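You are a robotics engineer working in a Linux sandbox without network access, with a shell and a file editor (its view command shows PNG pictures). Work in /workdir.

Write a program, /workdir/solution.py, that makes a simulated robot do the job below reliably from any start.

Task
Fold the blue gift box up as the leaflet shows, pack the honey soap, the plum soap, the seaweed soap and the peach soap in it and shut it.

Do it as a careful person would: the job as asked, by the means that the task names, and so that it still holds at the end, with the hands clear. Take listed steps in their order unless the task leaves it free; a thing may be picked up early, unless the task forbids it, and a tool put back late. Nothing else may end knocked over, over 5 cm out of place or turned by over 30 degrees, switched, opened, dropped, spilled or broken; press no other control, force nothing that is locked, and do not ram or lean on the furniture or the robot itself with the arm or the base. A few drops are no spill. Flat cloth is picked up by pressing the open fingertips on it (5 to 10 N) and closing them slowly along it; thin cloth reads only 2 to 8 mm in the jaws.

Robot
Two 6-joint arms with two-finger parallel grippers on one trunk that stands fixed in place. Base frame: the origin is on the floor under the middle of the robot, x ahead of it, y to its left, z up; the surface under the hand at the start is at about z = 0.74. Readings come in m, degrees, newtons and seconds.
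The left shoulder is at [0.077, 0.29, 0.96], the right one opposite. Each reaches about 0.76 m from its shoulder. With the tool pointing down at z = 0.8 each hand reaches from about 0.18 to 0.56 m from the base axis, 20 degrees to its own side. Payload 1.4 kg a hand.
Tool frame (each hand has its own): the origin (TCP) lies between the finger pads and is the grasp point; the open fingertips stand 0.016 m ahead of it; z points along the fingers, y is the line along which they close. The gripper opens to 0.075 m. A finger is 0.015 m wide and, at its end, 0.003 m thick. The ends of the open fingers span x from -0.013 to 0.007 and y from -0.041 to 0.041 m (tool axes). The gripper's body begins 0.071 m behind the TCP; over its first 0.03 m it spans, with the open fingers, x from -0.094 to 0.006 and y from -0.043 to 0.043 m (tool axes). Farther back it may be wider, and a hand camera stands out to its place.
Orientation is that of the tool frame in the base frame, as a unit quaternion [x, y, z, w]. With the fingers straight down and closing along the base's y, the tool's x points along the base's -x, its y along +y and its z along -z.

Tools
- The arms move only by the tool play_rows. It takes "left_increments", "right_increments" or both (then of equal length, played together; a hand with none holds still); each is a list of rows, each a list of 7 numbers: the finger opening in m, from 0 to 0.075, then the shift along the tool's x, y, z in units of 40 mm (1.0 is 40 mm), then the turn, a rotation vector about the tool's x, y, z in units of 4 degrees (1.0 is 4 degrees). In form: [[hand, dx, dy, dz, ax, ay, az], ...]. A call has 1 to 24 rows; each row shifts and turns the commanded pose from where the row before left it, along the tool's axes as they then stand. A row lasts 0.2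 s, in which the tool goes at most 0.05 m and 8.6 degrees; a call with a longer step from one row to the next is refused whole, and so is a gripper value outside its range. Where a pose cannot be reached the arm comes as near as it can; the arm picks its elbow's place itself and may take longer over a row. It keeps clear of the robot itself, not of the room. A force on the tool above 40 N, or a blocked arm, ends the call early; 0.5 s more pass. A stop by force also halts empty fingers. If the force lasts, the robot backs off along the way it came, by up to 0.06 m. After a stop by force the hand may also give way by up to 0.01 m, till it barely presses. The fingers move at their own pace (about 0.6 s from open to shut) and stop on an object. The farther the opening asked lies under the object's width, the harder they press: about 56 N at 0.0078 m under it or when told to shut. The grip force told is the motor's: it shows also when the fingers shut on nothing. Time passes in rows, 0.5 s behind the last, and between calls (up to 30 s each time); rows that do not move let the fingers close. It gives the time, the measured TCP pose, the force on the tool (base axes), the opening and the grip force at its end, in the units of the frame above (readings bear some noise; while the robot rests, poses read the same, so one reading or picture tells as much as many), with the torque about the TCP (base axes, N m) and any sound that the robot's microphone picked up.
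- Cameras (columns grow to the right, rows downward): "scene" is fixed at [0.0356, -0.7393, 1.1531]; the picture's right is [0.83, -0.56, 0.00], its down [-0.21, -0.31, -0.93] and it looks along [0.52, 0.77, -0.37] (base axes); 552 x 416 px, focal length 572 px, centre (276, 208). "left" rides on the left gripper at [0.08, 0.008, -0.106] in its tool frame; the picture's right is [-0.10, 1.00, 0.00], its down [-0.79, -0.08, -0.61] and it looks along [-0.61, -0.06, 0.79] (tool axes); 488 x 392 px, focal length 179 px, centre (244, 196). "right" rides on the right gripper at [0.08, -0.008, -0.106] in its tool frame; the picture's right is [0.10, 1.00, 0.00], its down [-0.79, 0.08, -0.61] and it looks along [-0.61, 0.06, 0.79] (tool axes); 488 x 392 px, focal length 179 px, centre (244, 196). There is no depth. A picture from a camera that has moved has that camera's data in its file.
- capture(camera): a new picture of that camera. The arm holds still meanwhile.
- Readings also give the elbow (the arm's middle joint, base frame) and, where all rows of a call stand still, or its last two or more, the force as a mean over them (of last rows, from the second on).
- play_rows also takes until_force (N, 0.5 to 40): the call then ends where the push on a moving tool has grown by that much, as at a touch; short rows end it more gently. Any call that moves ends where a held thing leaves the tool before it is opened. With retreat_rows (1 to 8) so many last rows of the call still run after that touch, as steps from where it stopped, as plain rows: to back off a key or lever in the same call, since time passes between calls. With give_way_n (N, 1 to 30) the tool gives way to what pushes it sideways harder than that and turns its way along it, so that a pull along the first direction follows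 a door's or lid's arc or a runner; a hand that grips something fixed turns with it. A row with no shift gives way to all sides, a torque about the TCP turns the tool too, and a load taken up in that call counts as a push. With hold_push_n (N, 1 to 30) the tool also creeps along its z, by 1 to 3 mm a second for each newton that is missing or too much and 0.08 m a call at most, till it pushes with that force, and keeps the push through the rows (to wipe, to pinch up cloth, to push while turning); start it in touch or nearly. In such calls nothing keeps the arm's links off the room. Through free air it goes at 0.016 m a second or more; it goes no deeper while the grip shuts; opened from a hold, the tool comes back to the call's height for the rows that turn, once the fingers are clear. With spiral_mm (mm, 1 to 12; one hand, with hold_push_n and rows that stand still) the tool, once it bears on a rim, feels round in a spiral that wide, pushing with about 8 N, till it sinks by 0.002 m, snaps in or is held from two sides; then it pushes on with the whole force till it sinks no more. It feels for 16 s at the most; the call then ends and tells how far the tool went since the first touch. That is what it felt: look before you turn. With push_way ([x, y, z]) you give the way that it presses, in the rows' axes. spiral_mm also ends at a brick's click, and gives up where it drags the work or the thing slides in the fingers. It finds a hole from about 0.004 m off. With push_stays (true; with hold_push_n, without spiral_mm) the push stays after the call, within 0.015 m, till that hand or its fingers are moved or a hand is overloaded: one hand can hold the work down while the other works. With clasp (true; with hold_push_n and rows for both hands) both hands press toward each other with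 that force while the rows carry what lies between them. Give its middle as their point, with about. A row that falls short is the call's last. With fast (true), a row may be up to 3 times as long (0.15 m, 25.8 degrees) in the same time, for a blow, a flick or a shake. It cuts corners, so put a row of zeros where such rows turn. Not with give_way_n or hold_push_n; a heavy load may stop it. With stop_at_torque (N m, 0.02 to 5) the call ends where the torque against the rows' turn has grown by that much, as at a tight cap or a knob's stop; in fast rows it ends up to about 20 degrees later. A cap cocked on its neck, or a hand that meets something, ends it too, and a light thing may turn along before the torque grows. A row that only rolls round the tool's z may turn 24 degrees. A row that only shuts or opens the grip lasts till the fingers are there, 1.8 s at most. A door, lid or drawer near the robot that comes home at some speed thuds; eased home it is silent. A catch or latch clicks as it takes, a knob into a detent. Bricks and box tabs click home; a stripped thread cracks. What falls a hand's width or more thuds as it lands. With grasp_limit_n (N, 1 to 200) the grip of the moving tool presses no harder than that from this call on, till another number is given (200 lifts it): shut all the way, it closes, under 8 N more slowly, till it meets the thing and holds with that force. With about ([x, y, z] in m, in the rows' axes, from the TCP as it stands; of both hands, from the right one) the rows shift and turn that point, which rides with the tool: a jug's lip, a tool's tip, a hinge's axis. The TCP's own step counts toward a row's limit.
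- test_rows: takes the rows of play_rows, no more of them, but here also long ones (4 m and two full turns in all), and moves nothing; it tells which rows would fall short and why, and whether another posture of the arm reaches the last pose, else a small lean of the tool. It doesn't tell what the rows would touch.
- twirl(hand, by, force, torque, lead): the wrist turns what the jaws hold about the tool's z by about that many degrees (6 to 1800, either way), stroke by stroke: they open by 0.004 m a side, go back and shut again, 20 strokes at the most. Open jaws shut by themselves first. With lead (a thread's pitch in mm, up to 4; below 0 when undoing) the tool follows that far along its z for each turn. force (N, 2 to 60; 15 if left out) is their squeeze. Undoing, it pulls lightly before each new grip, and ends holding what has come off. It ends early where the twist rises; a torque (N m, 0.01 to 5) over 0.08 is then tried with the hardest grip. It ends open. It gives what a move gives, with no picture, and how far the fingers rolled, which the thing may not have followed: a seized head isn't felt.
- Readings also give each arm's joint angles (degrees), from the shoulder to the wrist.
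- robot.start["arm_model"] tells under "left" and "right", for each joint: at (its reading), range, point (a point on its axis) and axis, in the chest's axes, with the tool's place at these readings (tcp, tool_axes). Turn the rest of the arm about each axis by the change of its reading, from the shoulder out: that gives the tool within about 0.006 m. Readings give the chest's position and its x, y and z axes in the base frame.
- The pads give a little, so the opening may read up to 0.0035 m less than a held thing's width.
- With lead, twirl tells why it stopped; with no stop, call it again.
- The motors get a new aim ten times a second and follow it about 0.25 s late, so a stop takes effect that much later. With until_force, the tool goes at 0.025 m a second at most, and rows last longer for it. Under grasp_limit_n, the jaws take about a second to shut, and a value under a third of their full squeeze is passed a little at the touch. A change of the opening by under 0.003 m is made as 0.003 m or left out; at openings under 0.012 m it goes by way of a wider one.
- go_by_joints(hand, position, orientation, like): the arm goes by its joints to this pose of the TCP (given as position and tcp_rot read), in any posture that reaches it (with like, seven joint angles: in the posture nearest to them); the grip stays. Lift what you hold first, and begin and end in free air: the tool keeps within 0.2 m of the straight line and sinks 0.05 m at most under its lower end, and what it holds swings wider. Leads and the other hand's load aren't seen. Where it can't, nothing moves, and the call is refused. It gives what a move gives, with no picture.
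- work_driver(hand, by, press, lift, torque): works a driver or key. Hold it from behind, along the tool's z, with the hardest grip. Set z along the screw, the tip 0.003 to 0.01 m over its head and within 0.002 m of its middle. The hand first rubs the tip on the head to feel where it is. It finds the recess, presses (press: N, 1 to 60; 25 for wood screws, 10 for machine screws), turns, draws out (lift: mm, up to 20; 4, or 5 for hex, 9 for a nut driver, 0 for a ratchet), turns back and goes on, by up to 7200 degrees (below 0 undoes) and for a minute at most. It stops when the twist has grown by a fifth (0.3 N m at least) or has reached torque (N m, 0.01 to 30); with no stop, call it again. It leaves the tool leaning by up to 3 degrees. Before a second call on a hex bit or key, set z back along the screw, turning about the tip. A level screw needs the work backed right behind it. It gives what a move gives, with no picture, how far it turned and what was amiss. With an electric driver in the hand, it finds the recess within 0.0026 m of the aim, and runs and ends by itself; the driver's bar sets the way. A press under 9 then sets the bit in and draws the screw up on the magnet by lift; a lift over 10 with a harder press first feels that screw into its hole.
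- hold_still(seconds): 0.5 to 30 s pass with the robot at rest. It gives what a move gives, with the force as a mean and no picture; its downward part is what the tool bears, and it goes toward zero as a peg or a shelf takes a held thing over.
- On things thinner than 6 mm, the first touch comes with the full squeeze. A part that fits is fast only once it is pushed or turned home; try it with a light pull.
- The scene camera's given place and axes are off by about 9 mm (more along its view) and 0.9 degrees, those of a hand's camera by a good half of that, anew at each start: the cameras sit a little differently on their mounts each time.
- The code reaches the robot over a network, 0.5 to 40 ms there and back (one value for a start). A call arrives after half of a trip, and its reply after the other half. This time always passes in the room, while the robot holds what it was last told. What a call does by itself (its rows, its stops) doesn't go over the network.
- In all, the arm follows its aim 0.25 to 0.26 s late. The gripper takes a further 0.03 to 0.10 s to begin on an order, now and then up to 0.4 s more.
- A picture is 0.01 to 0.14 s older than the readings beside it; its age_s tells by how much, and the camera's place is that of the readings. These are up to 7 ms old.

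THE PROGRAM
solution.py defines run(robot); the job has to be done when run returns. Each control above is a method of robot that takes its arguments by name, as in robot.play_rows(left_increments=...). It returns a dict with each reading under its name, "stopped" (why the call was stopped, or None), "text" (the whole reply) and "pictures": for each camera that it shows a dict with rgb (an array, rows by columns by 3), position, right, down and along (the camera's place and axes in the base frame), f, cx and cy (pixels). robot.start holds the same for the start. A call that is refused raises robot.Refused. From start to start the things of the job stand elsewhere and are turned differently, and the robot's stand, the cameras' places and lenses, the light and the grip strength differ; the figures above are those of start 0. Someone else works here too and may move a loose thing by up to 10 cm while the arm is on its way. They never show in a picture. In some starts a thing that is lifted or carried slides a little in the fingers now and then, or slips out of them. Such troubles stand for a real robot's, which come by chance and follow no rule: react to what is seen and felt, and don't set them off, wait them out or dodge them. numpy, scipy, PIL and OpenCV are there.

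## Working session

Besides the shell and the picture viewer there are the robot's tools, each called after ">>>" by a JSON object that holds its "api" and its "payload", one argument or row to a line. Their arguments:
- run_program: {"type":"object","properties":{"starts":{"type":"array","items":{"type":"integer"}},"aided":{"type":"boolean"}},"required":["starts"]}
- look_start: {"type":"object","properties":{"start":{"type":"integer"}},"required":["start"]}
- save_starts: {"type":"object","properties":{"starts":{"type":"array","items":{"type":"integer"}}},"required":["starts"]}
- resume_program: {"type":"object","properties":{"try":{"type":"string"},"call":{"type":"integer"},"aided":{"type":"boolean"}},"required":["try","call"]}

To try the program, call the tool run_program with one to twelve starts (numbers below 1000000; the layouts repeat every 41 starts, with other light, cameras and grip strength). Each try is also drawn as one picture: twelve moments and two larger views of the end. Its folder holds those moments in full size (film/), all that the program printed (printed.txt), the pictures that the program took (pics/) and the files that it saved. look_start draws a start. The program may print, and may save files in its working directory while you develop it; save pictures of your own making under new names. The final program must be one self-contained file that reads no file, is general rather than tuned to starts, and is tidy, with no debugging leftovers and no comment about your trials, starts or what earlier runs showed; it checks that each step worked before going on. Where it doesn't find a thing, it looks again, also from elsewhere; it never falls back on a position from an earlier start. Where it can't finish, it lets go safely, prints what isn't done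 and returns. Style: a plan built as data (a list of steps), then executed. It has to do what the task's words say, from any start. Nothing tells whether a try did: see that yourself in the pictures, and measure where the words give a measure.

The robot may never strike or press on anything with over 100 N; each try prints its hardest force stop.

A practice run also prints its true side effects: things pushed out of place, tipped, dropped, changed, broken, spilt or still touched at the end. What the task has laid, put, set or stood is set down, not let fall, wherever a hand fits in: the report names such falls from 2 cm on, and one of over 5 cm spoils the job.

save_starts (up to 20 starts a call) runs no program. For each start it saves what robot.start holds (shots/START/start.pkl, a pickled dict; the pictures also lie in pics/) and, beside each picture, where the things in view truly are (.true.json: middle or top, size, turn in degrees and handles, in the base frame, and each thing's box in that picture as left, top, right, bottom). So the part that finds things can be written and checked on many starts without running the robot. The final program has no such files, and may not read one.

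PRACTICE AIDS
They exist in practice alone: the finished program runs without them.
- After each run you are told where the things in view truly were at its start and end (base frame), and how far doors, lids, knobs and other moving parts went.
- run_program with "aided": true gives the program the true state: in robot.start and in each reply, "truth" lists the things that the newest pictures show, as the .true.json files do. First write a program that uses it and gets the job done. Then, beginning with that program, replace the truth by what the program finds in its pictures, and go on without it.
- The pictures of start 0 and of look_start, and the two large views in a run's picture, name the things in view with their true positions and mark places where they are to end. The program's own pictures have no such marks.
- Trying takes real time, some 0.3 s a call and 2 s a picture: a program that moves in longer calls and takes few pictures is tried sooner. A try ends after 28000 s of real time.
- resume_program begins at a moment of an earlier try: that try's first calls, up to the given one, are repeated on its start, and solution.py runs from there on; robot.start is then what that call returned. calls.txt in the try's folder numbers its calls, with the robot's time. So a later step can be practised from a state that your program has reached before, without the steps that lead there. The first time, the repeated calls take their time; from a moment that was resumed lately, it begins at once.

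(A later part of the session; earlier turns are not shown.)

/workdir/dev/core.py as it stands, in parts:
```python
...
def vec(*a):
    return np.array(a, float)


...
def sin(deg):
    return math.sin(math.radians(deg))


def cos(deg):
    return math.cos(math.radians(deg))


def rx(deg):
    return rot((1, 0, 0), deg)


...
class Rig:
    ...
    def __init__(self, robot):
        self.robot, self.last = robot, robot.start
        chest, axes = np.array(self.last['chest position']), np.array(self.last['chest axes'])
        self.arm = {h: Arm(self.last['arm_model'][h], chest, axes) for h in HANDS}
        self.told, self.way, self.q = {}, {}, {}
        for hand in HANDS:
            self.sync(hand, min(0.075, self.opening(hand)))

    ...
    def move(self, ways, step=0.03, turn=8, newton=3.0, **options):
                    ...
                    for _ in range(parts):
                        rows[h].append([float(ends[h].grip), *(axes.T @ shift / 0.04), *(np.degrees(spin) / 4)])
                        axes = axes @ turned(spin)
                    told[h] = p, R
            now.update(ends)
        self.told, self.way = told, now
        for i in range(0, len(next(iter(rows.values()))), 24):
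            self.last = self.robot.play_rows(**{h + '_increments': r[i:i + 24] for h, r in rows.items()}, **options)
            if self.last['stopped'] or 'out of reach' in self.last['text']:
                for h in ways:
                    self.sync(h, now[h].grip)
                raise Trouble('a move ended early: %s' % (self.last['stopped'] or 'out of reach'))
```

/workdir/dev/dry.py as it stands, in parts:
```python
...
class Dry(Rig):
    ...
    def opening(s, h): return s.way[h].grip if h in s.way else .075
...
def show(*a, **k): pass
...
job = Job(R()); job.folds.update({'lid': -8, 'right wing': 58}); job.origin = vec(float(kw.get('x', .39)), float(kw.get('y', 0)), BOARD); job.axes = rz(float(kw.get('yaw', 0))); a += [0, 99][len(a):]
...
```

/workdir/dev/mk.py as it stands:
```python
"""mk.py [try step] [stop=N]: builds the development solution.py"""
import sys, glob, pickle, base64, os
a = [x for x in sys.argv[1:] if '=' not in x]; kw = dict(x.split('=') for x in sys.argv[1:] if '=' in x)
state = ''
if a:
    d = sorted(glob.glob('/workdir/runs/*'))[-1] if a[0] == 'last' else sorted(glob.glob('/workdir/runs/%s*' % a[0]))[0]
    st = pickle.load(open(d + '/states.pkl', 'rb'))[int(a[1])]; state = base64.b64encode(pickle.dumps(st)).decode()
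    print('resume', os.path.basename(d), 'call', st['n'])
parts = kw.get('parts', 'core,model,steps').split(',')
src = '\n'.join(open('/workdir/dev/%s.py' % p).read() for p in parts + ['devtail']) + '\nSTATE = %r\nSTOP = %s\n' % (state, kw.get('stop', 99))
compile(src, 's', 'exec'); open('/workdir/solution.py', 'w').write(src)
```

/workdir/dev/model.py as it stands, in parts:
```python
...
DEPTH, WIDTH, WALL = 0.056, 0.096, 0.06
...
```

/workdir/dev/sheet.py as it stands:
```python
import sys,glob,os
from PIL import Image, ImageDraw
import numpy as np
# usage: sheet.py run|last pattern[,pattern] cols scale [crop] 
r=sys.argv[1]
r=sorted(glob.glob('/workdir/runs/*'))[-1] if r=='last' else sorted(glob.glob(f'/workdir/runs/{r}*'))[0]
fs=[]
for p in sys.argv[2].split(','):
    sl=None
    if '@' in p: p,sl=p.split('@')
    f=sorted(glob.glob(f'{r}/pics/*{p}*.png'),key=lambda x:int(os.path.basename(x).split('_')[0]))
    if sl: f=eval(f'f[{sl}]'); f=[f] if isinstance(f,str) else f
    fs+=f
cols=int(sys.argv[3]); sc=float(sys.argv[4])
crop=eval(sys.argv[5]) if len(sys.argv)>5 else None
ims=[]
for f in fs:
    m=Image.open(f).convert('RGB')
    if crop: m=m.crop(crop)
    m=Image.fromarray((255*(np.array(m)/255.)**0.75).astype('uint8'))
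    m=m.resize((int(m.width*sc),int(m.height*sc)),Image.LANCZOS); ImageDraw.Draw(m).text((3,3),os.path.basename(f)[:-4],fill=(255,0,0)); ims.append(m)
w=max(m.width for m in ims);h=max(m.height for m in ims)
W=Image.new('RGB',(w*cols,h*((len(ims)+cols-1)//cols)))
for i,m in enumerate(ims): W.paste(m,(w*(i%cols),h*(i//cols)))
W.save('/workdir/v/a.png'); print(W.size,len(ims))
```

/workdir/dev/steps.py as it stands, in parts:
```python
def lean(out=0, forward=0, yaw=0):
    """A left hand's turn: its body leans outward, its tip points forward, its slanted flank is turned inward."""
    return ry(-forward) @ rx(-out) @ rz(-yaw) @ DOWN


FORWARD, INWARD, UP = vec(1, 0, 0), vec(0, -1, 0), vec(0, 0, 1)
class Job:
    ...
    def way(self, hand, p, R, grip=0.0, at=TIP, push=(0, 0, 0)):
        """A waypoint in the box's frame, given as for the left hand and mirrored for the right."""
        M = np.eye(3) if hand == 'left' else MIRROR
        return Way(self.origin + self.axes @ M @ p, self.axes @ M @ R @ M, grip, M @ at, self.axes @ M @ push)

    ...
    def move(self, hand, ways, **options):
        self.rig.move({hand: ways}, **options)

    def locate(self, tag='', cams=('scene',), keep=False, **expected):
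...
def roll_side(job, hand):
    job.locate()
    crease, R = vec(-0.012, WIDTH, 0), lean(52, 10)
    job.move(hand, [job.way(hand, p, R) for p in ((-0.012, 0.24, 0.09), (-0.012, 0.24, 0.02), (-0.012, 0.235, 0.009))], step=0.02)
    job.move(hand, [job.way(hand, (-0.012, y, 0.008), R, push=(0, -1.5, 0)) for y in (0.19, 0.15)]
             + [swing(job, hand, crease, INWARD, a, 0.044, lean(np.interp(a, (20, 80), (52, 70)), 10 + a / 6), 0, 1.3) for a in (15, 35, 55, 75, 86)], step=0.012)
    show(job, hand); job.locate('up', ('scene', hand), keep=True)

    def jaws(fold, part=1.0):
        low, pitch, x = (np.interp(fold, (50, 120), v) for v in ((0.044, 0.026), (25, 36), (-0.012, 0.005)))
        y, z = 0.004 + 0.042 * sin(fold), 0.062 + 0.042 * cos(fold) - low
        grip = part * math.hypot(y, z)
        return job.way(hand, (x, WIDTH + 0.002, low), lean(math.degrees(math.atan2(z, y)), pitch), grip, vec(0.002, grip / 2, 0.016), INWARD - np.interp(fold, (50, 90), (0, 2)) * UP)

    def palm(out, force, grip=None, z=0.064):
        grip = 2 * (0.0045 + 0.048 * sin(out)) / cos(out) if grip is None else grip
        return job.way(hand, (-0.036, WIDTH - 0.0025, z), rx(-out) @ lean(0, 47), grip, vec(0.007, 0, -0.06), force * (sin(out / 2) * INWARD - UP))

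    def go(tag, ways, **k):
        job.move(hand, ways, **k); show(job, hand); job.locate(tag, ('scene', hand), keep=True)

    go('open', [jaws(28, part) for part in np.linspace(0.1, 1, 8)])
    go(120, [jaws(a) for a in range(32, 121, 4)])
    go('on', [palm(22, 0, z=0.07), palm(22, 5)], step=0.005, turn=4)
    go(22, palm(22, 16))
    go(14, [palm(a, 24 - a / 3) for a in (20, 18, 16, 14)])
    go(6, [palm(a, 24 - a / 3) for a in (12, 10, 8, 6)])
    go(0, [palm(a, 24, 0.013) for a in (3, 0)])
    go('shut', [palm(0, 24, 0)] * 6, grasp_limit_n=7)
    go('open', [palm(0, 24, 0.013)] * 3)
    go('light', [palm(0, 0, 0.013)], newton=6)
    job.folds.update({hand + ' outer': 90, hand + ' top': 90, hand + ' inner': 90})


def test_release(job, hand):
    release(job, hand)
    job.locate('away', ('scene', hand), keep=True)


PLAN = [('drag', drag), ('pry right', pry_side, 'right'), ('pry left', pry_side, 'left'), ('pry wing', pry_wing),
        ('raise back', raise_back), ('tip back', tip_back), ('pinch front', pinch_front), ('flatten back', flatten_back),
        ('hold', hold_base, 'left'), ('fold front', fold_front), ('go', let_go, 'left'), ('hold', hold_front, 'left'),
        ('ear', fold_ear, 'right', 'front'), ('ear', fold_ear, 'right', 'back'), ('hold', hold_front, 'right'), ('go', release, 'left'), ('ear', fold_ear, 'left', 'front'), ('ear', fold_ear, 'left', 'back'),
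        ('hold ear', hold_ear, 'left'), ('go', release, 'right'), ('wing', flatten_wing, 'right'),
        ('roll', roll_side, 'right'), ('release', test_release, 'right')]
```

>>> {"api": "resume_program", "payload": {
  "try": "051_start23",
  "call": 229,
  "aided": true
}}

```text
start 23: the program ran to its end; ended at 415 s after 39 calls; force stops 0; side effects: gift box left back ear is still touched; picture: runs/060_start23/film.png
truly, at the start (base frame, m): blue gift box middle [0.444, -0.01, 0.75], turned -90.0 degrees; honey soap middle [0.576, 0.369, 0.758], turned -109.0 degrees; blue gift box inside top [0.448, -0.01, 0.751], turned -90.0 degrees; plum soap middle [0.37, -0.324, 0.758], turned -51.0 degrees; seaweed soap middle [0.493, 0.327, 0.758], turned 129.0 degrees; peach soap middle [0.5, -0.272, 0.758], turned 41.0 degrees; blue gift box right front ear middle [0.36, -0.128, 0.75], turned to -0.0 degrees (shut 90.0, open 0.0); blue gift box front wall middle [0.358, -0.01, 0.75], turned to 0.0 degrees (shut 90.0, open 0.0); blue gift box right outer wall middle [0.444, -0.136, 0.75], turned to 0.0 degrees (shut 90.0, open 0.0); blue gift box right wall top middle [0.444, -0.168, 0.75], turned to -0.0 degrees (shut 90.0, open 0.0); blue gift box left front ear middle [0.36, 0.108, 0.75], turned to -0.0 degrees (shut 90.0, open 0.0); blue gift box right inner wall middle [0.444, -0.2, 0.75], turned to -0.0 degrees (shut 90.0, open 0.0); blue gift box left outer wall middle [0.444, 0.116, 0.75], turned to 0.0 degrees (shut 90.0, open 0.0); blue gift box right back ear middle [0.528, -0.128, 0.75], turned to 0.0 degrees (shut 90.0, open 0.0); blue gift box back wall middle [0.53, -0.01, 0.75], turned to -0.0 degrees (shut 90.0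, open 0.0); gift box work board middle [0.528, -0.01, 0.744], turned -90.0 degrees
truly, at the end (base frame, m): blue gift box middle [0.389, -0.016, 0.75], turned -91.0 degrees; honey soap middle [0.576, 0.369, 0.758], turned -109.0 degrees; plum soap middle [0.37, -0.324, 0.758], turned -51.0 degrees; seaweed soap middle [0.493, 0.327, 0.758], turned 129.0 degrees; peach soap middle [0.5, -0.272, 0.758], turned 41.0 degrees; blue gift box left back ear middle [0.422, 0.076, 0.778], turned to 89.9 degrees (shut 90.0, open 0.0); blue gift box right inner wall middle [0.386, -0.121, 0.811], turned to 69.0 degrees (shut 90.0, open 0.0); blue gift box left outer wall middle [0.392, 0.11, 0.75], turned to 0.6 degrees (shut 90.0, open 0.0); blue gift box right wall top middle [0.386, -0.149, 0.8], turned to 41.9 degrees (shut 90.0, open 0.0); blue gift box right front ear middle [0.354, -0.109, 0.779], turned to 89.5 degrees (shut 90.0, open 0.0); blue gift box left front ear middle [0.359, 0.077, 0.779], turned to 91.0 degrees (shut 90.0, open 0.0); blue gift box right outer wall middle [0.386, -0.131, 0.774], turned to 51.6 degrees (shut 90.0, open 0.0); blue gift box left wall top middle [0.393, 0.142, 0.751], turned to -0.2 degrees (shut 90.0, open 0.0); blue gift box right back ear middle [0.417, -0.111, 0.778], turned to 89.0 degrees (shut 90.0, open 0.0); blue gift box left lid wing middle [0.455, 0.092, 0.866], turned to -1.0 degrees (shut 90.0, open 0.0); blue gift box right lid wing middle [0.454, -0.128, 0.865], turned to -11.2 degrees (shut 90.0, open 0.0)
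truly, parts that move: blue gift box right front ear turns from 90 (shut) to 0 (open) degrees: -0 at the start, -0 to 91.1 on the way, 89.5 at the end; blue gift box front wall turns from 90 (shut) to 0 (open) degrees: 0 at the start, 0 to 88.1 on the way, 88 at the end; blue gift box right outer wall turns from 90 (shut) to 0 (open) degrees: 0 at the start, 0 to 90.4 on the way, 51.6 at the end; blue gift box right wall top turns from 90 (shut) to 0 (open) degrees: -0 at the start, -0 to 74.1 on the way, 41.9 at the end; blue gift box left front ear turns from 90 (shut) to 0 (open) degrees: -0 at the start, -0 to 91.1 on the way, 91 at the end; blue gift box right inner wall turns from 90 (shut) to 0 (open) degrees: -0 at the start, -0 to 124.2 on the way, 69 at the end; blue gift box left outer wall turns from 90 (shut) to 0 (open) degrees: 0 at the start, 0 to 0.6 on the way, 0.6 at the end; blue gift box right back ear turns from 90 (shut) to 0 (open) degrees: 0 at the start, 0 to 89.5 on the way, 89 at the end
```

```bash
cd /workdir; dev/log | sed 's/bw=.*rfe=[0-9]*//'
```

```text
STEP 21 roll #229
  #230   riw=20 rlw=-11 rwt=1 [0.391, -0.017, 0.75] -91.0 
 t384  r [-12. -99.  44.] err [ 3. -1.  1.] F [-0.3  2.1 -0.2] g0.0
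  #234 up  riw=21 rlw=-11 row=89 rwt=3 [0.391, -0.017, 0.75] -91.0 
 t386  r [-12. -98.  44.] err [ 6. -2. -1.] F [-0.8  0.9  0.7] g60.3
  #237 open  riw=36 rlw=-11 row=90 rwt=10 [0.389, -0.012, 0.75] -92.0 
 t391  r [  5. -98.  26.] err [-5.  8.  2.] F [ 2.2  0.1 -4.4] g43.3
  #240 120  riw=112 rlw=-11 row=90 rwt=20 [0.389, -0.012, 0.75] -92.0 
 t393  r [-36. -94.  64.] err [-2. -0. -0.] F [ 1.9  1.5 -6.8] g48.1
  #243 on  riw=124 rlw=-11 row=90 rwt=18 [0.389, -0.012, 0.75] -92.0 
 t394  r [-36. -94.  64.] err [-4.  1. -2.] F [  2.    3.3 -17.4] g47.7
  #246 22  riw=124 rlw=-11 row=90 rwt=18 [0.389, -0.012, 0.75] -92.0 
 t396  r [-36. -94.  64.] err [-5. -3. -5.] F [  0.4   1.8 -18.4] g35.5
  #249 14  riw=110 rlw=-11 row=90 rwt=53 [0.389, -0.012, 0.75] -92.0 
 t397  r [-36. -94.  64.] err [-5. -4. -6.] F [ -0.3   0.7 -20. ] g24.1
  #252 6  riw=110 rlw=-11 row=90 rwt=70 [0.389, -0.012, 0.75] -92.0 
 t398  r [-36. -94.  64.] err [-6. -2. -5.] F [ -0.1  -1.2 -21.8] g21.1
  #255 0  riw=110 rlw=-11 row=90 rwt=70 [0.389, -0.012, 0.75] -92.0 
 t404  r [-36. -94.  64.] err [-5. -1. -5.] F [ -0.3  -1.4 -21.5] g18.9
  #258 shut  riw=110 rlw=-11 row=90 rwt=73 [0.389, -0.012, 0.75] -92.0 
 t410  r [-36. -94.  64.] err [-5. -1. -5.] F [ -0.2  -1.3 -21.6] g18.9
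  #261 open  riw=110 rlw=-11 row=90 rwt=74 [0.389, -0.012, 0.75] -92.0 
 t412  r [-36. -94.  64.] err [-2.  1. -1.] F [ 0.6 -0.7  0. ] g14.4
  #264 light  riw=110 rlw=-11 row=90 rwt=70 [0.389, -0.016, 0.75] -91.0 
STEP 22 release #264
  #268 away  riw=69 rlw=-11 row=52 rwt=42 [0.389, -0.016, 0.75] -91.0 
```

```bash
cd /workdir; python3 dev/sheet.py last "right@-8:-1:2,scene@-8:-1:2" 4 0.8
```

```text
(1764, 664) 8
```

View /workdir/v/a.png

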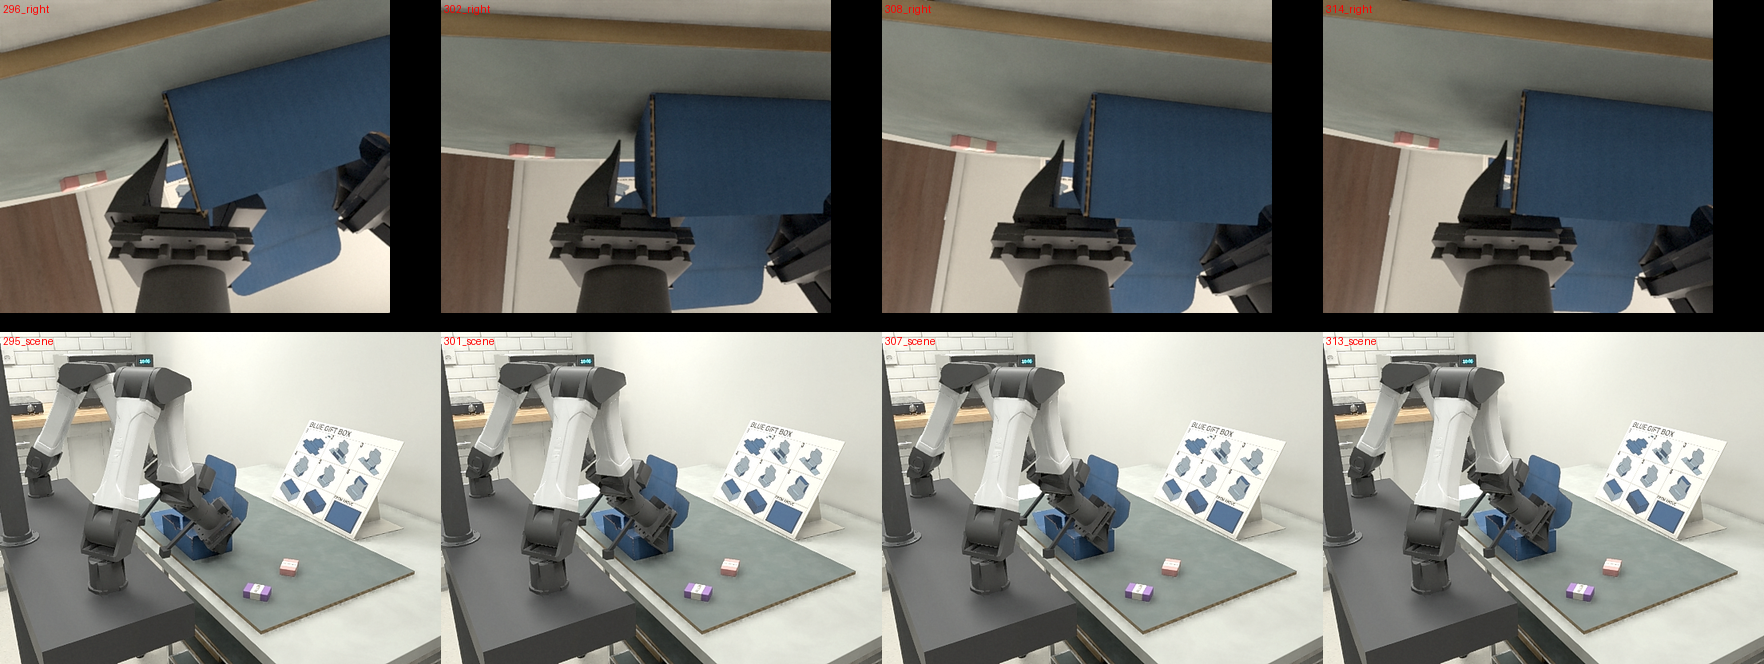

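```bash
cd /workdir; python3 - <<'E'
s=open('dev/steps.py').read()
a=s.index("    def palm(out, force, grip=None"); b=s.index("    job.folds.update({hand + ' outer': 90")
s=s[:a]+'''    def go(tag, ways, **k):
        job.move(hand, ways, **k); show(job, hand); job.locate(tag, ('scene', hand), keep=True)

    go('open', [jaws(28, part) for part in np.linspace(0.1, 1, 8)])
    go(112, [jaws(a) for a in range(32, 113, 4)])


def seat_side(job, hand):
    job.locate()
    def palm(out, force, grip=None, z=0.064):
        grip = 2 * (0.0045 + 0.048 * sin(out)) / cos(out) if grip is None else grip
        return job.way(hand, (-0.036, WIDTH - 0.0025, z), rx(-out) @ lean(0, 47), grip, vec(0.007, 0, -0.06), force * (sin(out / 2) * INWARD - UP))

    def go(tag, ways, **k):
        job.move(hand, ways, **k); show(job, hand); job.locate(tag, ('scene', hand), keep=True)
        return job.rig.clicks >= 2

    job.rig.clicks = 0
    go('on', [palm(24, 0, z=0.07), palm(24, 5)], step=0.005, turn=4, grasp_limit_n=12)
    go(24, palm(24, 22))
    go(14, [palm(a, 27 - a / 5) for a in (22, 20, 18, 16, 14)])
    go(6, [palm(a, 27 - a / 5) for a in (12, 10, 8, 6)])
    done = go(0, [palm(a, 27) for a in (4, 2, 0)] + [palm(0, 27, 0)] * 4)
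    for force in (27, 30, 30):
        if done: break
        width = job.rig.opening(hand)
        done = go('open', [palm(0, force, max(0.013, width + 0.006))] * 4) or go('shut', [palm(0, force, 0)] * 6)
    go('light', [palm(0, 0, 0.02)], newton=6)
'''+s[b:]
s=s.replace("('roll', roll_side, 'right'),","('roll', roll_side, 'right'), ('seat', seat_side, 'right'),")
open('dev/steps.py','w').write(s)
s=open('dev/core.py').read()
s=s.replace("self.told, self.way, self.q = {}, {}, {}","self.told, self.way, self.q, self.clicks = {}, {}, {}, 0")
s=s.replace("            if self.last['stopped'] or","            self.clicks += self.last['text'].count('click')\n            if self.last['stopped'] or")
open('dev/core.py','w').write(s)
E
python3 dev/dry.py 22 22 | sort | uniq | head; python3 dev/mk.py 051 21
```

```text
    go 343 {'r low cam': 16}
    go 343 {'r low cam': 17}
    go 343 {'r low cam': 19}
    go 343 {'r low cam': 21}
22 seat
resume 051_start23 call 229
```

>>> {"api": "resume_program", "payload": {
  "try": "051_start23",
  "call": 229,
  "aided": true
}}

```text
start 23: the program ran to its end; ended at 434 s after 52 calls; force stops 0; side effects: gift box left back ear is still touched; picture: runs/061_start23/film.png
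truly, at the start (base frame, m): blue gift box middle [0.444, -0.01, 0.75], turned -90.0 degrees; honey soap middle [0.576, 0.369, 0.758], turned -109.0 degrees; blue gift box inside top [0.448, -0.01, 0.751], turned -90.0 degrees; plum soap middle [0.37, -0.324, 0.758], turned -51.0 degrees; seaweed soap middle [0.493, 0.327, 0.758], turned 129.0 degrees; peach soap middle [0.5, -0.272, 0.758], turned 41.0 degrees; blue gift box right front ear middle [0.36, -0.128, 0.75], turned to -0.0 degrees (shut 90.0, open 0.0); blue gift box front wall middle [0.358, -0.01, 0.75], turned to 0.0 degrees (shut 90.0, open 0.0); blue gift box right outer wall middle [0.444, -0.136, 0.75], turned to 0.0 degrees (shut 90.0, open 0.0); blue gift box right wall top middle [0.444, -0.168, 0.75], turned to -0.0 degrees (shut 90.0, open 0.0); blue gift box left front ear middle [0.36, 0.108, 0.75], turned to -0.0 degrees (shut 90.0, open 0.0); blue gift box right inner wall middle [0.444, -0.2, 0.75], turned to -0.0 degrees (shut 90.0, open 0.0); blue gift box left outer wall middle [0.444, 0.116, 0.75], turned to 0.0 degrees (shut 90.0, open 0.0); blue gift box right back ear middle [0.528, -0.128, 0.75], turned to 0.0 degrees (shut 90.0, open 0.0); blue gift box back wall middle [0.53, -0.01, 0.75], turned to -0.0 degrees (shut 90.0, open 0.0); gift box work board middle [0.528, -0.01, 0.744], turned -90.0 degrees
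truly, at the end (base frame, m): blue gift box middle [0.389, -0.015, 0.75], turned -92.0 degrees; honey soap middle [0.576, 0.369, 0.758], turned -109.0 degrees; plum soap middle [0.37, -0.324, 0.758], turned -51.0 degrees; seaweed soap middle [0.493, 0.327, 0.758], turned 129.0 degrees; peach soap middle [0.5, -0.272, 0.758], turned 41.0 degrees; blue gift box left back ear middle [0.423, 0.077, 0.778], turned to 90.6 degrees (shut 90.0, open 0.0); blue gift box right inner wall middle [0.386, -0.118, 0.81], turned to 64.1 degrees (shut 90.0, open 0.0); blue gift box left outer wall middle [0.393, 0.111, 0.75], turned to 0.7 degrees (shut 90.0, open 0.0); blue gift box right front ear middle [0.354, -0.107, 0.779], turned to 89.4 degrees (shut 90.0, open 0.0); blue gift box right wall top middle [0.385, -0.147, 0.8], turned to 48.0 degrees (shut 90.0, open 0.0); blue gift box left front ear middle [0.36, 0.079, 0.779], turned to 91.0 degrees (shut 90.0, open 0.0); blue gift box right outer wall middle [0.386, -0.129, 0.774], turned to 51.9 degrees (shut 90.0, open 0.0); blue gift box left wall top middle [0.394, 0.143, 0.751], turned to -0.2 degrees (shut 90.0, open 0.0); blue gift box left lid wing middle [0.456, 0.093, 0.866], turned to -1.0 degrees (shut 90.0, open 0.0); blue gift box back wall middle [0.444, -0.017, 0.78], turned to 91.3 degrees (shut 90.0, open 0.0); blue gift box right lid wing middle [0.453, -0.127, 0.865], turned to -11.2 degrees (shut 90.0, open 0.0)
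truly, parts that move: blue gift box right front ear turns from 90 (shut) to 0 (open) degrees: -0 at the start, -0 to 93 on the way, 89.4 at the end; blue gift box front wall turns from 90 (shut) to 0 (open) degrees: 0 at the start, 0 to 88.1 on the way, 87.8 at the end; blue gift box right outer wall turns from 90 (shut) to 0 (open) degrees: 0 at the start, 0 to 90.6 on the way, 51.9 at the end; blue gift box right wall top turns from 90 (shut) to 0 (open) degrees: -0 at the start, -0 to 82.9 on the way, 48 at the end; blue gift box left front ear turns from 90 (shut) to 0 (open) degrees: -0 at the start, -0 to 91.1 on the way, 91 at the end; blue gift box right inner wall turns from 90 (shut) to 0 (open) degrees: -0 at the start, -0 to 115.7 on the way, 64.1 at the end; blue gift box left outer wall turns from 90 (shut) to 0 (open) degrees: 0 at the start, 0 to 0.7 on the way, 0.7 at the end; blue gift box right back ear turns from 90 (shut) to 0 (open) degrees: 0 at the start, 0 to 89.5 on the way, 89.5 at the end
```

```bash
cd /workdir; dev/log | sed 's/bw=.*rfe=[0-9]*//'
```

```text
STEP 21 roll #229
  #230   riw=20 rlw=-11 rwt=1 [0.391, -0.017, 0.75] -91.0 
 t384  r [-12. -99.  44.] err [ 3. -1.  1.] F [-0.3  2.1 -0.2] g0.0
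  #234 up  riw=21 rlw=-11 row=89 rwt=3 [0.391, -0.017, 0.75] -91.0 
 t386  r [-12. -98.  44.] err [ 6. -2. -1.] F [-0.8  0.9  0.7] g60.3
  #237 open  riw=36 rlw=-11 row=90 rwt=10 [0.389, -0.012, 0.75] -92.0 
 t391  r [  3. -98.  28.] err [-4.  8.  3.] F [ 2.1  0.3 -4.5] g45.9
  #240 112  riw=104 rlw=-11 row=90 rwt=20 [0.389, -0.012, 0.75] -92.0 
STEP 22 seat #240
  #241   riw=104 rlw=-11 row=90 rwt=20 [0.389, -0.012, 0.75] -92.0 
 t393  r [-36. -94.  64.] err [-2.  1.  2.] F [ 3.5  2.8 -8.9] g52.9
  #244 on  riw=116 rlw=-11 row=90 rwt=18 [0.389, -0.012, 0.75] -92.0 
 t395  r [-36. -94.  64.] err [-5.  0. -1.] F [  3.    5.6 -24.7] g52.5
  #247 24  riw=113 rlw=-11 row=90 rwt=21 [0.389, -0.012, 0.75] -92.0 
 t397  r [-36. -94.  64.] err [-6. -5. -7.] F [ -0.6   2.5 -22. ] g33.7
  #250 14  riw=86 rlw=-11 row=90 rwt=78 [0.389, -0.012, 0.75] -92.0 
 t398  r [-36. -94.  64.] err [-6. -5. -7.] F [ -1.1   0.5 -22.9] g29.2
  #253 6  riw=86 rlw=-11 row=91 rwt=78 [0.389, -0.012, 0.75] -92.0 
 t405  r [-36. -94.  64.] err [-6. -2. -7.] F [ -1.4  -1.6 -22.9] g29.2
  #256 0  riw=86 rlw=-11 row=90 rwt=78 [0.389, -0.012, 0.75] -92.0 
 t406  r [-36. -94.  64.] err [-7. -1. -8.] F [ -1.4  -1.8 -22.3] g35.2
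  #259 open  riw=86 rlw=-11 row=89 rwt=83 [0.389, -0.012, 0.75] -92.0 
 t413  r [-36. -94.  64.] err [-7. -2. -7.] F [ -0.7  -1.3 -23.5] g29.6
  #262 shut  riw=86 rlw=-11 row=91 rwt=79 [0.389, -0.012, 0.75] -92.0 
 t414  r [-36. -94.  64.] err [-7. -1. -8.] F [ -1.5  -1.9 -24.9] g35.5
  #265 open  riw=86 rlw=-11 row=89 rwt=83 [0.389, -0.012, 0.75] -92.0 
 t421  r [-36. -94.  64.] err [-7. -3. -9.] F [ -1.2  -1.4 -25.8] g29.6
  #268 shut  riw=86 rlw=-11 row=91 rwt=79 [0.389, -0.013, 0.75] -92.0 
 t422  r [-36. -94.  64.] err [-7. -2. -9.] F [ -1.7  -1.8 -24.7] g35.5
  #271 open  riw=86 rlw=-11 row=89 rwt=83 [0.389, -0.013, 0.75] -92.0 
 t429  r [-36. -94.  64.] err [-8. -3. -9.] F [ -1.4  -1.5 -25.2] g30.0
  #274 shut  riw=86 rlw=-11 row=91 rwt=79 [0.389, -0.013, 0.75] -92.0 
 t431  r [-36. -94.  64.] err [-0.  1. -1.] F [-0.1 -0.8  1.4] g20.0
  #277 light  riw=86 rlw=-11 row=90 rwt=79 [0.389, -0.015, 0.75] -92.0 
STEP 23 release #277
  #281 away  riw=64 rlw=-11 row=52 rwt=48 [0.389, -0.015, 0.75] -92.0 
```

```bash
cd /workdir; python3 - <<'E'
s=open('dev/steps.py').read()
a=s.index("    go('on', [palm(24, 0"); b=s.index("    job.folds.update({hand + ' outer': 90")
s=s[:a]+'''    go('on', [palm(24, 0, z=0.07), palm(24, 5)], step=0.005, turn=4, grasp_limit_n=45)
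    go(24, palm(24, 22))
    go(14, [palm(a, 25 - a / 8) for a in (22, 20, 18, 16, 14)])
    done = go(6, [palm(a, 25 - a / 8) for a in (12, 10, 8, 6)])
    done = done or go(0, [palm(a, 24) for a in (4, 2, 0)] + [palm(0, 24, 0)] * 4)
    for force in (24, 27, 30):
        if done: break
        done = go('open', [palm(0, force, 0.014)] * 3 + [palm(0, 6, 0.014), palm(0, 6, 0.024), palm(0, force, 0.024)], newton=4) or go('shut', [palm(0, force, 0)] * 6)
    go('light', [palm(0, 0, 0.02)], newton=6)
'''+s[b:]
open('dev/steps.py','w').write(s)
E
python3 dev/mk.py 061 22
```

```text
resume 061_start23 call 240
```

>>> {"api": "resume_program", "payload": {
  "try": "061_start23",
  "call": 240,
  "aided": true
}}

```text
start 23: the program ran to its end; ended at 407 s after 26 calls; force stops 0; side effects: gift box left back ear is still touched; picture: runs/062_start23/film.png
truly, at the start (base frame, m): blue gift box middle [0.444, -0.01, 0.75], turned -90.0 degrees; honey soap middle [0.576, 0.369, 0.758], turned -109.0 degrees; blue gift box inside top [0.448, -0.01, 0.751], turned -90.0 degrees; plum soap middle [0.37, -0.324, 0.758], turned -51.0 degrees; seaweed soap middle [0.493, 0.327, 0.758], turned 129.0 degrees; peach soap middle [0.5, -0.272, 0.758], turned 41.0 degrees; blue gift box right front ear middle [0.36, -0.128, 0.75], turned to -0.0 degrees (shut 90.0, open 0.0); blue gift box front wall middle [0.358, -0.01, 0.75], turned to 0.0 degrees (shut 90.0, open 0.0); blue gift box right outer wall middle [0.444, -0.136, 0.75], turned to 0.0 degrees (shut 90.0, open 0.0); blue gift box right wall top middle [0.444, -0.168, 0.75], turned to -0.0 degrees (shut 90.0, open 0.0); blue gift box left front ear middle [0.36, 0.108, 0.75], turned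 to -0.0 degrees (shut 90.0, open 0.0); blue gift box right inner wall middle [0.444, -0.2, 0.75], turned to -0.0 degrees (shut 90.0, open 0.0); blue gift box left outer wall middle [0.444, 0.116, 0.75], turned to 0.0 degrees (shut 90.0, open 0.0); blue gift box right back ear middle [0.528, -0.128, 0.75], turned to 0.0 degrees (shut 90.0, open 0.0); blue gift box back wall middle [0.53, -0.01, 0.75], turned to -0.0 degrees (shut 90.0, open 0.0); gift box work board middle [0.528, -0.01, 0.744], turned -90.0 degrees
truly, at the end (base frame, m): blue gift box middle [0.388, -0.012, 0.75], turned -93.0 degrees; honey soap middle [0.576, 0.369, 0.758], turned -109.0 degrees; plum soap middle [0.37, -0.324, 0.758], turned -51.0 degrees; seaweed soap middle [0.493, 0.327, 0.758], turned 129.0 degrees; peach soap middle [0.5, -0.272, 0.758], turned 41.0 degrees; blue gift box left back ear middle [0.423, 0.079, 0.778], turned to 91.9 degrees (shut 90.0, open 0.0); blue gift box right wall top middle [0.383, -0.106, 0.81], turned to 93.9 degrees (shut 90.0, open 0.0); blue gift box left outer wall middle [0.394, 0.114, 0.75], turned to 0.8 degrees (shut 90.0, open 0.0); blue gift box right front ear middle [0.351, -0.104, 0.779], turned to 89.5 degrees (shut 90.0, open 0.0); blue gift box left front ear middle [0.36, 0.082, 0.779], turned to 91.0 degrees (shut 90.0, open 0.0); blue gift box right outer wall middle [0.383, -0.108, 0.78], turned to 89.6 degrees (shut 90.0, open 0.0); blue gift box left wall top middle [0.396, 0.146, 0.751], turned to -0.2 degrees (shut 90.0, open 0.0); blue gift box left lid wing middle [0.457, 0.095, 0.866], turned to -1.0 degrees (shut 90.0, open 0.0); blue gift box back wall middle [0.443, -0.015, 0.78], turned to 91.3 degrees (shut 90.0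, open 0.0); blue gift box right lid wing middle [0.45, -0.125, 0.865], turned to -11.2 degrees (shut 90.0, open 0.0); blue gift box left inner wall middle [0.397, 0.175, 0.763], turned to 23.6 degrees (shut 90.0, open 0.0)
truly, parts that move: blue gift box right front ear turns from 90 (shut) to 0 (open) degrees: -0 at the start, -0 to 93 on the way, 89.5 at the end; blue gift box front wall turns from 90 (shut) to 0 (open) degrees: 0 at the start, 0 to 88.1 on the way, 88 at the end; blue gift box right outer wall turns from 90 (shut) to 0 (open) degrees: 0 at the start, 0 to 90.6 on the way, 89.6 at the end; blue gift box right wall top turns from 90 (shut) to 0 (open) degrees: -0 at the start, -0 to 93.9 on the way, 93.9 at the end; blue gift box left front ear turns from 90 (shut) to 0 (open) degrees: -0 at the start, -0 to 91.1 on the way, 91 at the end; blue gift box right inner wall turns from 90 (shut) to 0 (open) degrees: -0 at the start, -0 to 115.6 on the way, 94.1 at the end; blue gift box left outer wall turns from 90 (shut) to 0 (open) degrees: 0 at the start, 0 to 0.9 on the way, 0.8 at the end; blue gift box right back ear turns from 90 (shut) to 0 (open) degrees: 0 at the start, 0 to 91.1 on the way, 91.1 at the end
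```

```bash
cd /workdir; dev/log | sed 's/bw=.*rfe=[0-9]*//'
```

```text
STEP 22 seat #240
  #241   riw=104 rlw=-11 row=90 rwt=20 [0.389, -0.012, 0.75] -92.0 
 t393  r [-36. -94.  64.] err [-2.  1.  2.] F [ 4.   3.3 -9.5] g52.9
  #244 on  riw=116 rlw=-11 row=90 rwt=18 [0.389, -0.012, 0.75] -92.0 
 t395  r [-36. -94.  64.] err [-5.  0. -1.] F [  3.    5.5 -24.8] g52.5
  #247 24  riw=114 rlw=-11 row=90 rwt=20 [0.389, -0.012, 0.75] -92.0 
 t396  r [-36. -94.  64.] err [-6. -5. -6.] F [ -0.    2.8 -22.1] g34.0
  #250 14  riw=94 rlw=-11 row=90 rwt=69 [0.389, -0.012, 0.75] -92.0 
 t398  r [-36. -94.  64.] err [-8. -2. -6.] F [  0.5   0.1 -22.8] g21.5
  #253 6  riw=94 rlw=-11 row=91 rwt=69 [0.388, -0.011, 0.75] -93.0 
 t400  r [-36. -94.  64.] err [-7.  0. -6.] F [  0.7  -1.7 -22. ] g5.6
  #256 0  riw=94 rlw=-11 row=90 rwt=69 [0.388, -0.012, 0.75] -93.0 
   NOTE 257 heard: click, click
 t404  r [-36. -94.  64.] err [-7.  1. -7.] F [ -0.4  -1.8 -20. ] g23.3
  #259 open  riw=94 rlw=-11 row=90 rwt=94 [0.388, -0.012, 0.75] -93.0 
 t405  r [-36. -94.  64.] err [-2. -0. -3.] F [-0.4 -0.4  1.7] g20.4
  #262 light  riw=94 rlw=-11 row=90 rwt=94 [0.388, -0.012, 0.75] -93.0 
STEP 23 release #262
  #266 away  riw=94 rlw=-11 row=90 rwt=94 [0.388, -0.012, 0.75] -93.0 
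```

```bash
cd /workdir; python3 - <<'E'
s=open('dev/steps.py').read()
s=s.replace("""    go('light', [palm(0, 0, 0.02)], newton=6)
""","""    go('hold', [palm(0, 15, 0)] * 4, grasp_limit_n=20)
""")
s=s.replace("('seat', seat_side, 'right'), ('release', test_release, 'right')]","('seat', seat_side, 'right'), ('go', release, 'left'), ('roll', roll_side, 'left'), ('seat', seat_side, 'left'),\n        ('release', test_release, 'right'), ('release', test_release, 'left')]")
s=s.replace("""    crease, R = vec(-0.012, WIDTH, 0), lean(52, 10)
    job.move(hand, [job.way(hand, p, R) for p in ((-0.012, 0.24, 0.09),""","""    crease, R = vec(-0.012, WIDTH, 0), lean(52, 10)
    job.move(hand, [job.way(hand, p, R) for p in ((-0.012, 0.2, 0.12), (-0.012, 0.24, 0.09),""")
open('dev/steps.py','w').write(s)
E
python3 dev/dry.py 23 27 | uniq | grep -v "go .*low cam': [0-9]*}$"; python3 dev/mk.py 061 22
```

```text
23 go
24 roll
    roll_side 318 {'l low palm': 25}
    roll_side 319 {'l low palm': 24, 'l palm/left inner': 6, 'l low cam': 20}
25 seat
26 release
    release 238 {'r low cam': 21}
    back_off 44 {'r low cam': 21}
27 release
    release 238 {'l low cam': 21}
    back_off 44 {'l low cam': 21}
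resume 061_start23 call 240
```

>>> {"api": "resume_program", "payload": {
  "try": "061_start23",
  "call": 240,
  "aided": true
}}

```text
start 23: the program ran to its end; ended at 432 s after 49 calls; force stops 1, the hardest at 40 N; side effects: gift box right side is still touched; gift box right inner is still touched; gift box left inner is still touched; gift box right roll is still touched; gift box left roll is still touched; picture: runs/063_start23/film.png
truly, at the start (base frame, m): blue gift box middle [0.444, -0.01, 0.75], turned -90.0 degrees; honey soap middle [0.576, 0.369, 0.758], turned -109.0 degrees; blue gift box inside top [0.448, -0.01, 0.751], turned -90.0 degrees; plum soap middle [0.37, -0.324, 0.758], turned -51.0 degrees; seaweed soap middle [0.493, 0.327, 0.758], turned 129.0 degrees; peach soap middle [0.5, -0.272, 0.758], turned 41.0 degrees; blue gift box right front ear middle [0.36, -0.128, 0.75], turned to -0.0 degrees (shut 90.0, open 0.0); blue gift box front wall middle [0.358, -0.01, 0.75], turned to 0.0 degrees (shut 90.0, open 0.0); blue gift box right outer wall middle [0.444, -0.136, 0.75], turned to 0.0 degrees (shut 90.0, open 0.0); blue gift box right wall top middle [0.444, -0.168, 0.75], turned to -0.0 degrees (shut 90.0, open 0.0); blue gift box left front ear middle [0.36, 0.108, 0.75], turned to -0.0 degrees (shut 90.0, open 0.0); blue gift box right inner wall middle [0.444, -0.2, 0.75], turned to -0.0 degrees (shut 90.0, open 0.0); blue gift box left outer wall middle [0.444, 0.116, 0.75], turned to 0.0 degrees (shut 90.0, open 0.0); blue gift box right back ear middle [0.528, -0.128, 0.75], turned to 0.0 degrees (shut 90.0, open 0.0); blue gift box back wall middle [0.53, -0.01, 0.75], turned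 to -0.0 degrees (shut 90.0, open 0.0); gift box work board middle [0.528, -0.01, 0.744], turned -90.0 degrees
truly, at the end (base frame, m): blue gift box middle [0.395, -0.017, 0.752], turned -94.0 degrees; honey soap middle [0.576, 0.369, 0.758], turned -109.0 degrees; plum soap middle [0.37, -0.324, 0.758], turned -51.0 degrees; seaweed soap middle [0.493, 0.327, 0.758], turned 129.0 degrees; peach soap middle [0.5, -0.272, 0.758], turned 41.0 degrees; blue gift box left outer wall middle [0.402, 0.08, 0.781], turned to 89.0 degrees (shut 90.0, open 0.0); blue gift box left inner wall middle [0.401, 0.067, 0.785], turned to 96.8 degrees (shut 90.0, open 0.0); blue gift box right outer wall middle [0.387, -0.112, 0.783], turned to 90.0 degrees (shut 90.0, open 0.0); blue gift box left front ear middle [0.369, 0.08, 0.78], turned to 89.4 degrees (shut 90.0, open 0.0); blue gift box left wall top middle [0.401, 0.078, 0.812], turned to 66.5 degrees (shut 90.0, open 0.0); blue gift box right front ear middle [0.355, -0.107, 0.781], turned to 89.6 degrees (shut 90.0, open 0.0); blue gift box back wall middle [0.45, -0.021, 0.783], turned to 91.2 degrees (shut 90.0, open 0.0); blue gift box front wall middle [0.337, -0.012, 0.78], turned to 88.0 degrees (shut 90.0, open 0.0); blue gift box right lid wing middle [0.452, -0.13, 0.869], turned to -11.2 degrees (shut 90.0, open 0.0); blue gift box left lid wing middle [0.465, 0.089, 0.868], turned to -1.0 degrees (shut 90.0, open 0.0); blue gift box lid middle [0.456, -0.021, 0.867], turned to -10.0 degrees (shut 90.0, open 0.0)
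truly, parts that move: blue gift box right front ear turns from 90 (shut) to 0 (open) degrees: -0 at the start, -0 to 92.8 on the way, 89.6 at the end; blue gift box front wall turns from 90 (shut) to 0 (open) degrees: 0 at the start, 0 to 88.1 on the way, 88 at the end; blue gift box right outer wall turns from 90 (shut) to 0 (open) degrees: 0 at the start, 0 to 90.6 on the way, 90 at the end; blue gift box right wall top turns from 90 (shut) to 0 (open) degrees: -0 at the start, -0 to 92 on the way, 92 at the end; blue gift box left front ear turns from 90 (shut) to 0 (open) degrees: -0 at the start, -0 to 91.5 on the way, 89.4 at the end; blue gift box right inner wall turns from 90 (shut) to 0 (open) degrees: -0 at the start, -0 to 115.7 on the way, 88.5 at the end; blue gift box left outer wall turns from 90 (shut) to 0 (open) degrees: 0 at the start, 0 to 90.5 on the way, 89 at the end; blue gift box right back ear turns from 90 (shut) to 0 (open) degrees: 0 at the start, 0 to 93.3 on the way, 93.3 at the end
```

```bash
cd /workdir; dev/log | tail -n +14
```

```text
 t404  r [-36. -94.  64.] err [-8. -1. -8.] F [ -0.3  -1.6 -20.4] g24.1
  #259 open bw=92 fw=88 lbe=92 lfe=91 liw=24 l=-10 rbe=93 rfe=90 riw=93 rlw=-11 row=90 rwt=92 [0.388, -0.013, 0.75] -93.0 
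 t406  r [-36. -94.  64.] err [-5. -1. -5.] F [  0.   -1.1 -12.6] g5.9
  #262 hold bw=91 fw=88 lbe=92 lfe=91 liw=24 l=-10 rbe=93 rfe=90 riw=93 rlw=-11 row=90 rwt=92 [0.388, -0.014, 0.75] -93.0 
STEP 23 go #262
STEP 24 roll #264
  #265  bw=91 fw=88 lbe=89 lfe=91 liw=24 l=-10 rbe=93 rfe=90 riw=93 rlw=-11 row=90 rwt=92 [0.388, -0.014, 0.75] -93.0 
 t418  l [-12.  99.  44.] err [1. 0. 0.] F [-0.2 -1.5  0.1] g0.0
  #269 up bw=91 fw=88 lbe=89 lfe=91 liw=24 low=85 lwt=1 l=-10 rbe=93 rfe=90 riw=93 rlw=-11 row=90 rwt=92 [0.39, -0.018, 0.75] -94.0 
 t420  l [-12.  98.  44.] err [ 0.  1. -2.] F [-0.6 -0.5  0.5] g60.3
  #272 open bw=91 fw=88 lbe=90 lfe=91 liw=33 low=90 lwt=5 l=-10 rbe=93 rfe=90 riw=88 rlw=-11 row=90 rwt=92 [0.39, -0.019, 0.75] -94.0 
 t426  l [ 3. 98. 28.] err [-7. -2. -3.] F [ 0.8 -0.4 -2. ] g45.5
  #275 112 bw=91 fw=88 lbe=90 lfe=91 liw=107 low=90 lwt=12 l=-10 rbe=93 rfe=90 riw=88 rlw=-11 row=90 rwt=92 [0.39, -0.019, 0.75] -94.0 
STEP 25 seat #275
  #276  bw=91 fw=88 lbe=90 lfe=91 liw=107 low=90 lwt=12 l=-10 rbe=93 rfe=90 riw=88 rlw=-11 row=90 rwt=92 [0.39, -0.019, 0.75] -94.0 
 t428  l [-36.  93.  64.] err [-7.  3. -6.] F [ 1.6 -1.9 -5.3] g52.5
  #279 on bw=91 fw=88 lbe=90 lfe=91 liw=119 low=87 lwt=9 l=-10 rbe=93 rfe=90 riw=88 rlw=-11 row=90 rwt=92 [0.39, -0.019, 0.75] -94.0 
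 t430  l [-36.  93.  64.] err [-9.  5. -8.] F [  0.7  -5.2 -22. ] g52.2
  #282 24 bw=91 fw=88 lbe=90 lfe=91 liw=119 low=88 lwt=9 l=-10 rbe=93 rfe=90 riw=88 rlw=-11 row=90 rwt=92 [0.39, -0.019, 0.75] -94.0 
 t431  l [-36.  93.  64.] err [ -9.   7. -13.] F [ -3.3  -0.6 -16.7] g33.3
  #285 14 bw=91 fw=88 lbe=90 lfe=92 liw=77 low=90 lwt=76 l=-10 rbe=93 rfe=90 riw=88 rlw=-11 row=90 rwt=92 [0.39, -0.019, 0.75] -94.0 
   NOTE 286 stops so far: 1, the hardest at 40 N
   NOTE 286 stopped in row 3 (right hand): the force on the tool passed its limit at 40 N (the readings are from after the stop); the commanded pose is now the me
FAILED Trouble('a move ended early: stopped in row 3 (right hand): the force on the tool passed its limit at 40 N (the readings are from after the stop); the commanded pose is now the measured one')
[('seat_side', 'done = go(6, [palm(a, 25 - a / 8) for a in (12, 10, 8, 6)])'), ('go', "job.move(hand, ways, **k); show(job, hand); job.locate(tag, ('scene', ")]
  #289 end bw=91 fw=88 lbe=90 lfe=89 liw=97 low=89 lwt=66 l=-10 rbe=93 rfe=90 riw=88 rlw=-11 row=90 rwt=92 [0.395, -0.017, 0.752] -94.0 1
```

```bash
cd /workdir; tail -5 runs/063_start23/calls.txt | cut -c1-400; cat runs/063_start23/printed.txt | tail -5; python3 dev/sheet.py last "scene@-3:,left@-3:" 3 1
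```

```text
285 431.1 s capture
286 432.1 s play_rows
287 432.1 s capture
288 432.2 s capture
289 432.2 s capture
(1656, 832) 6
```

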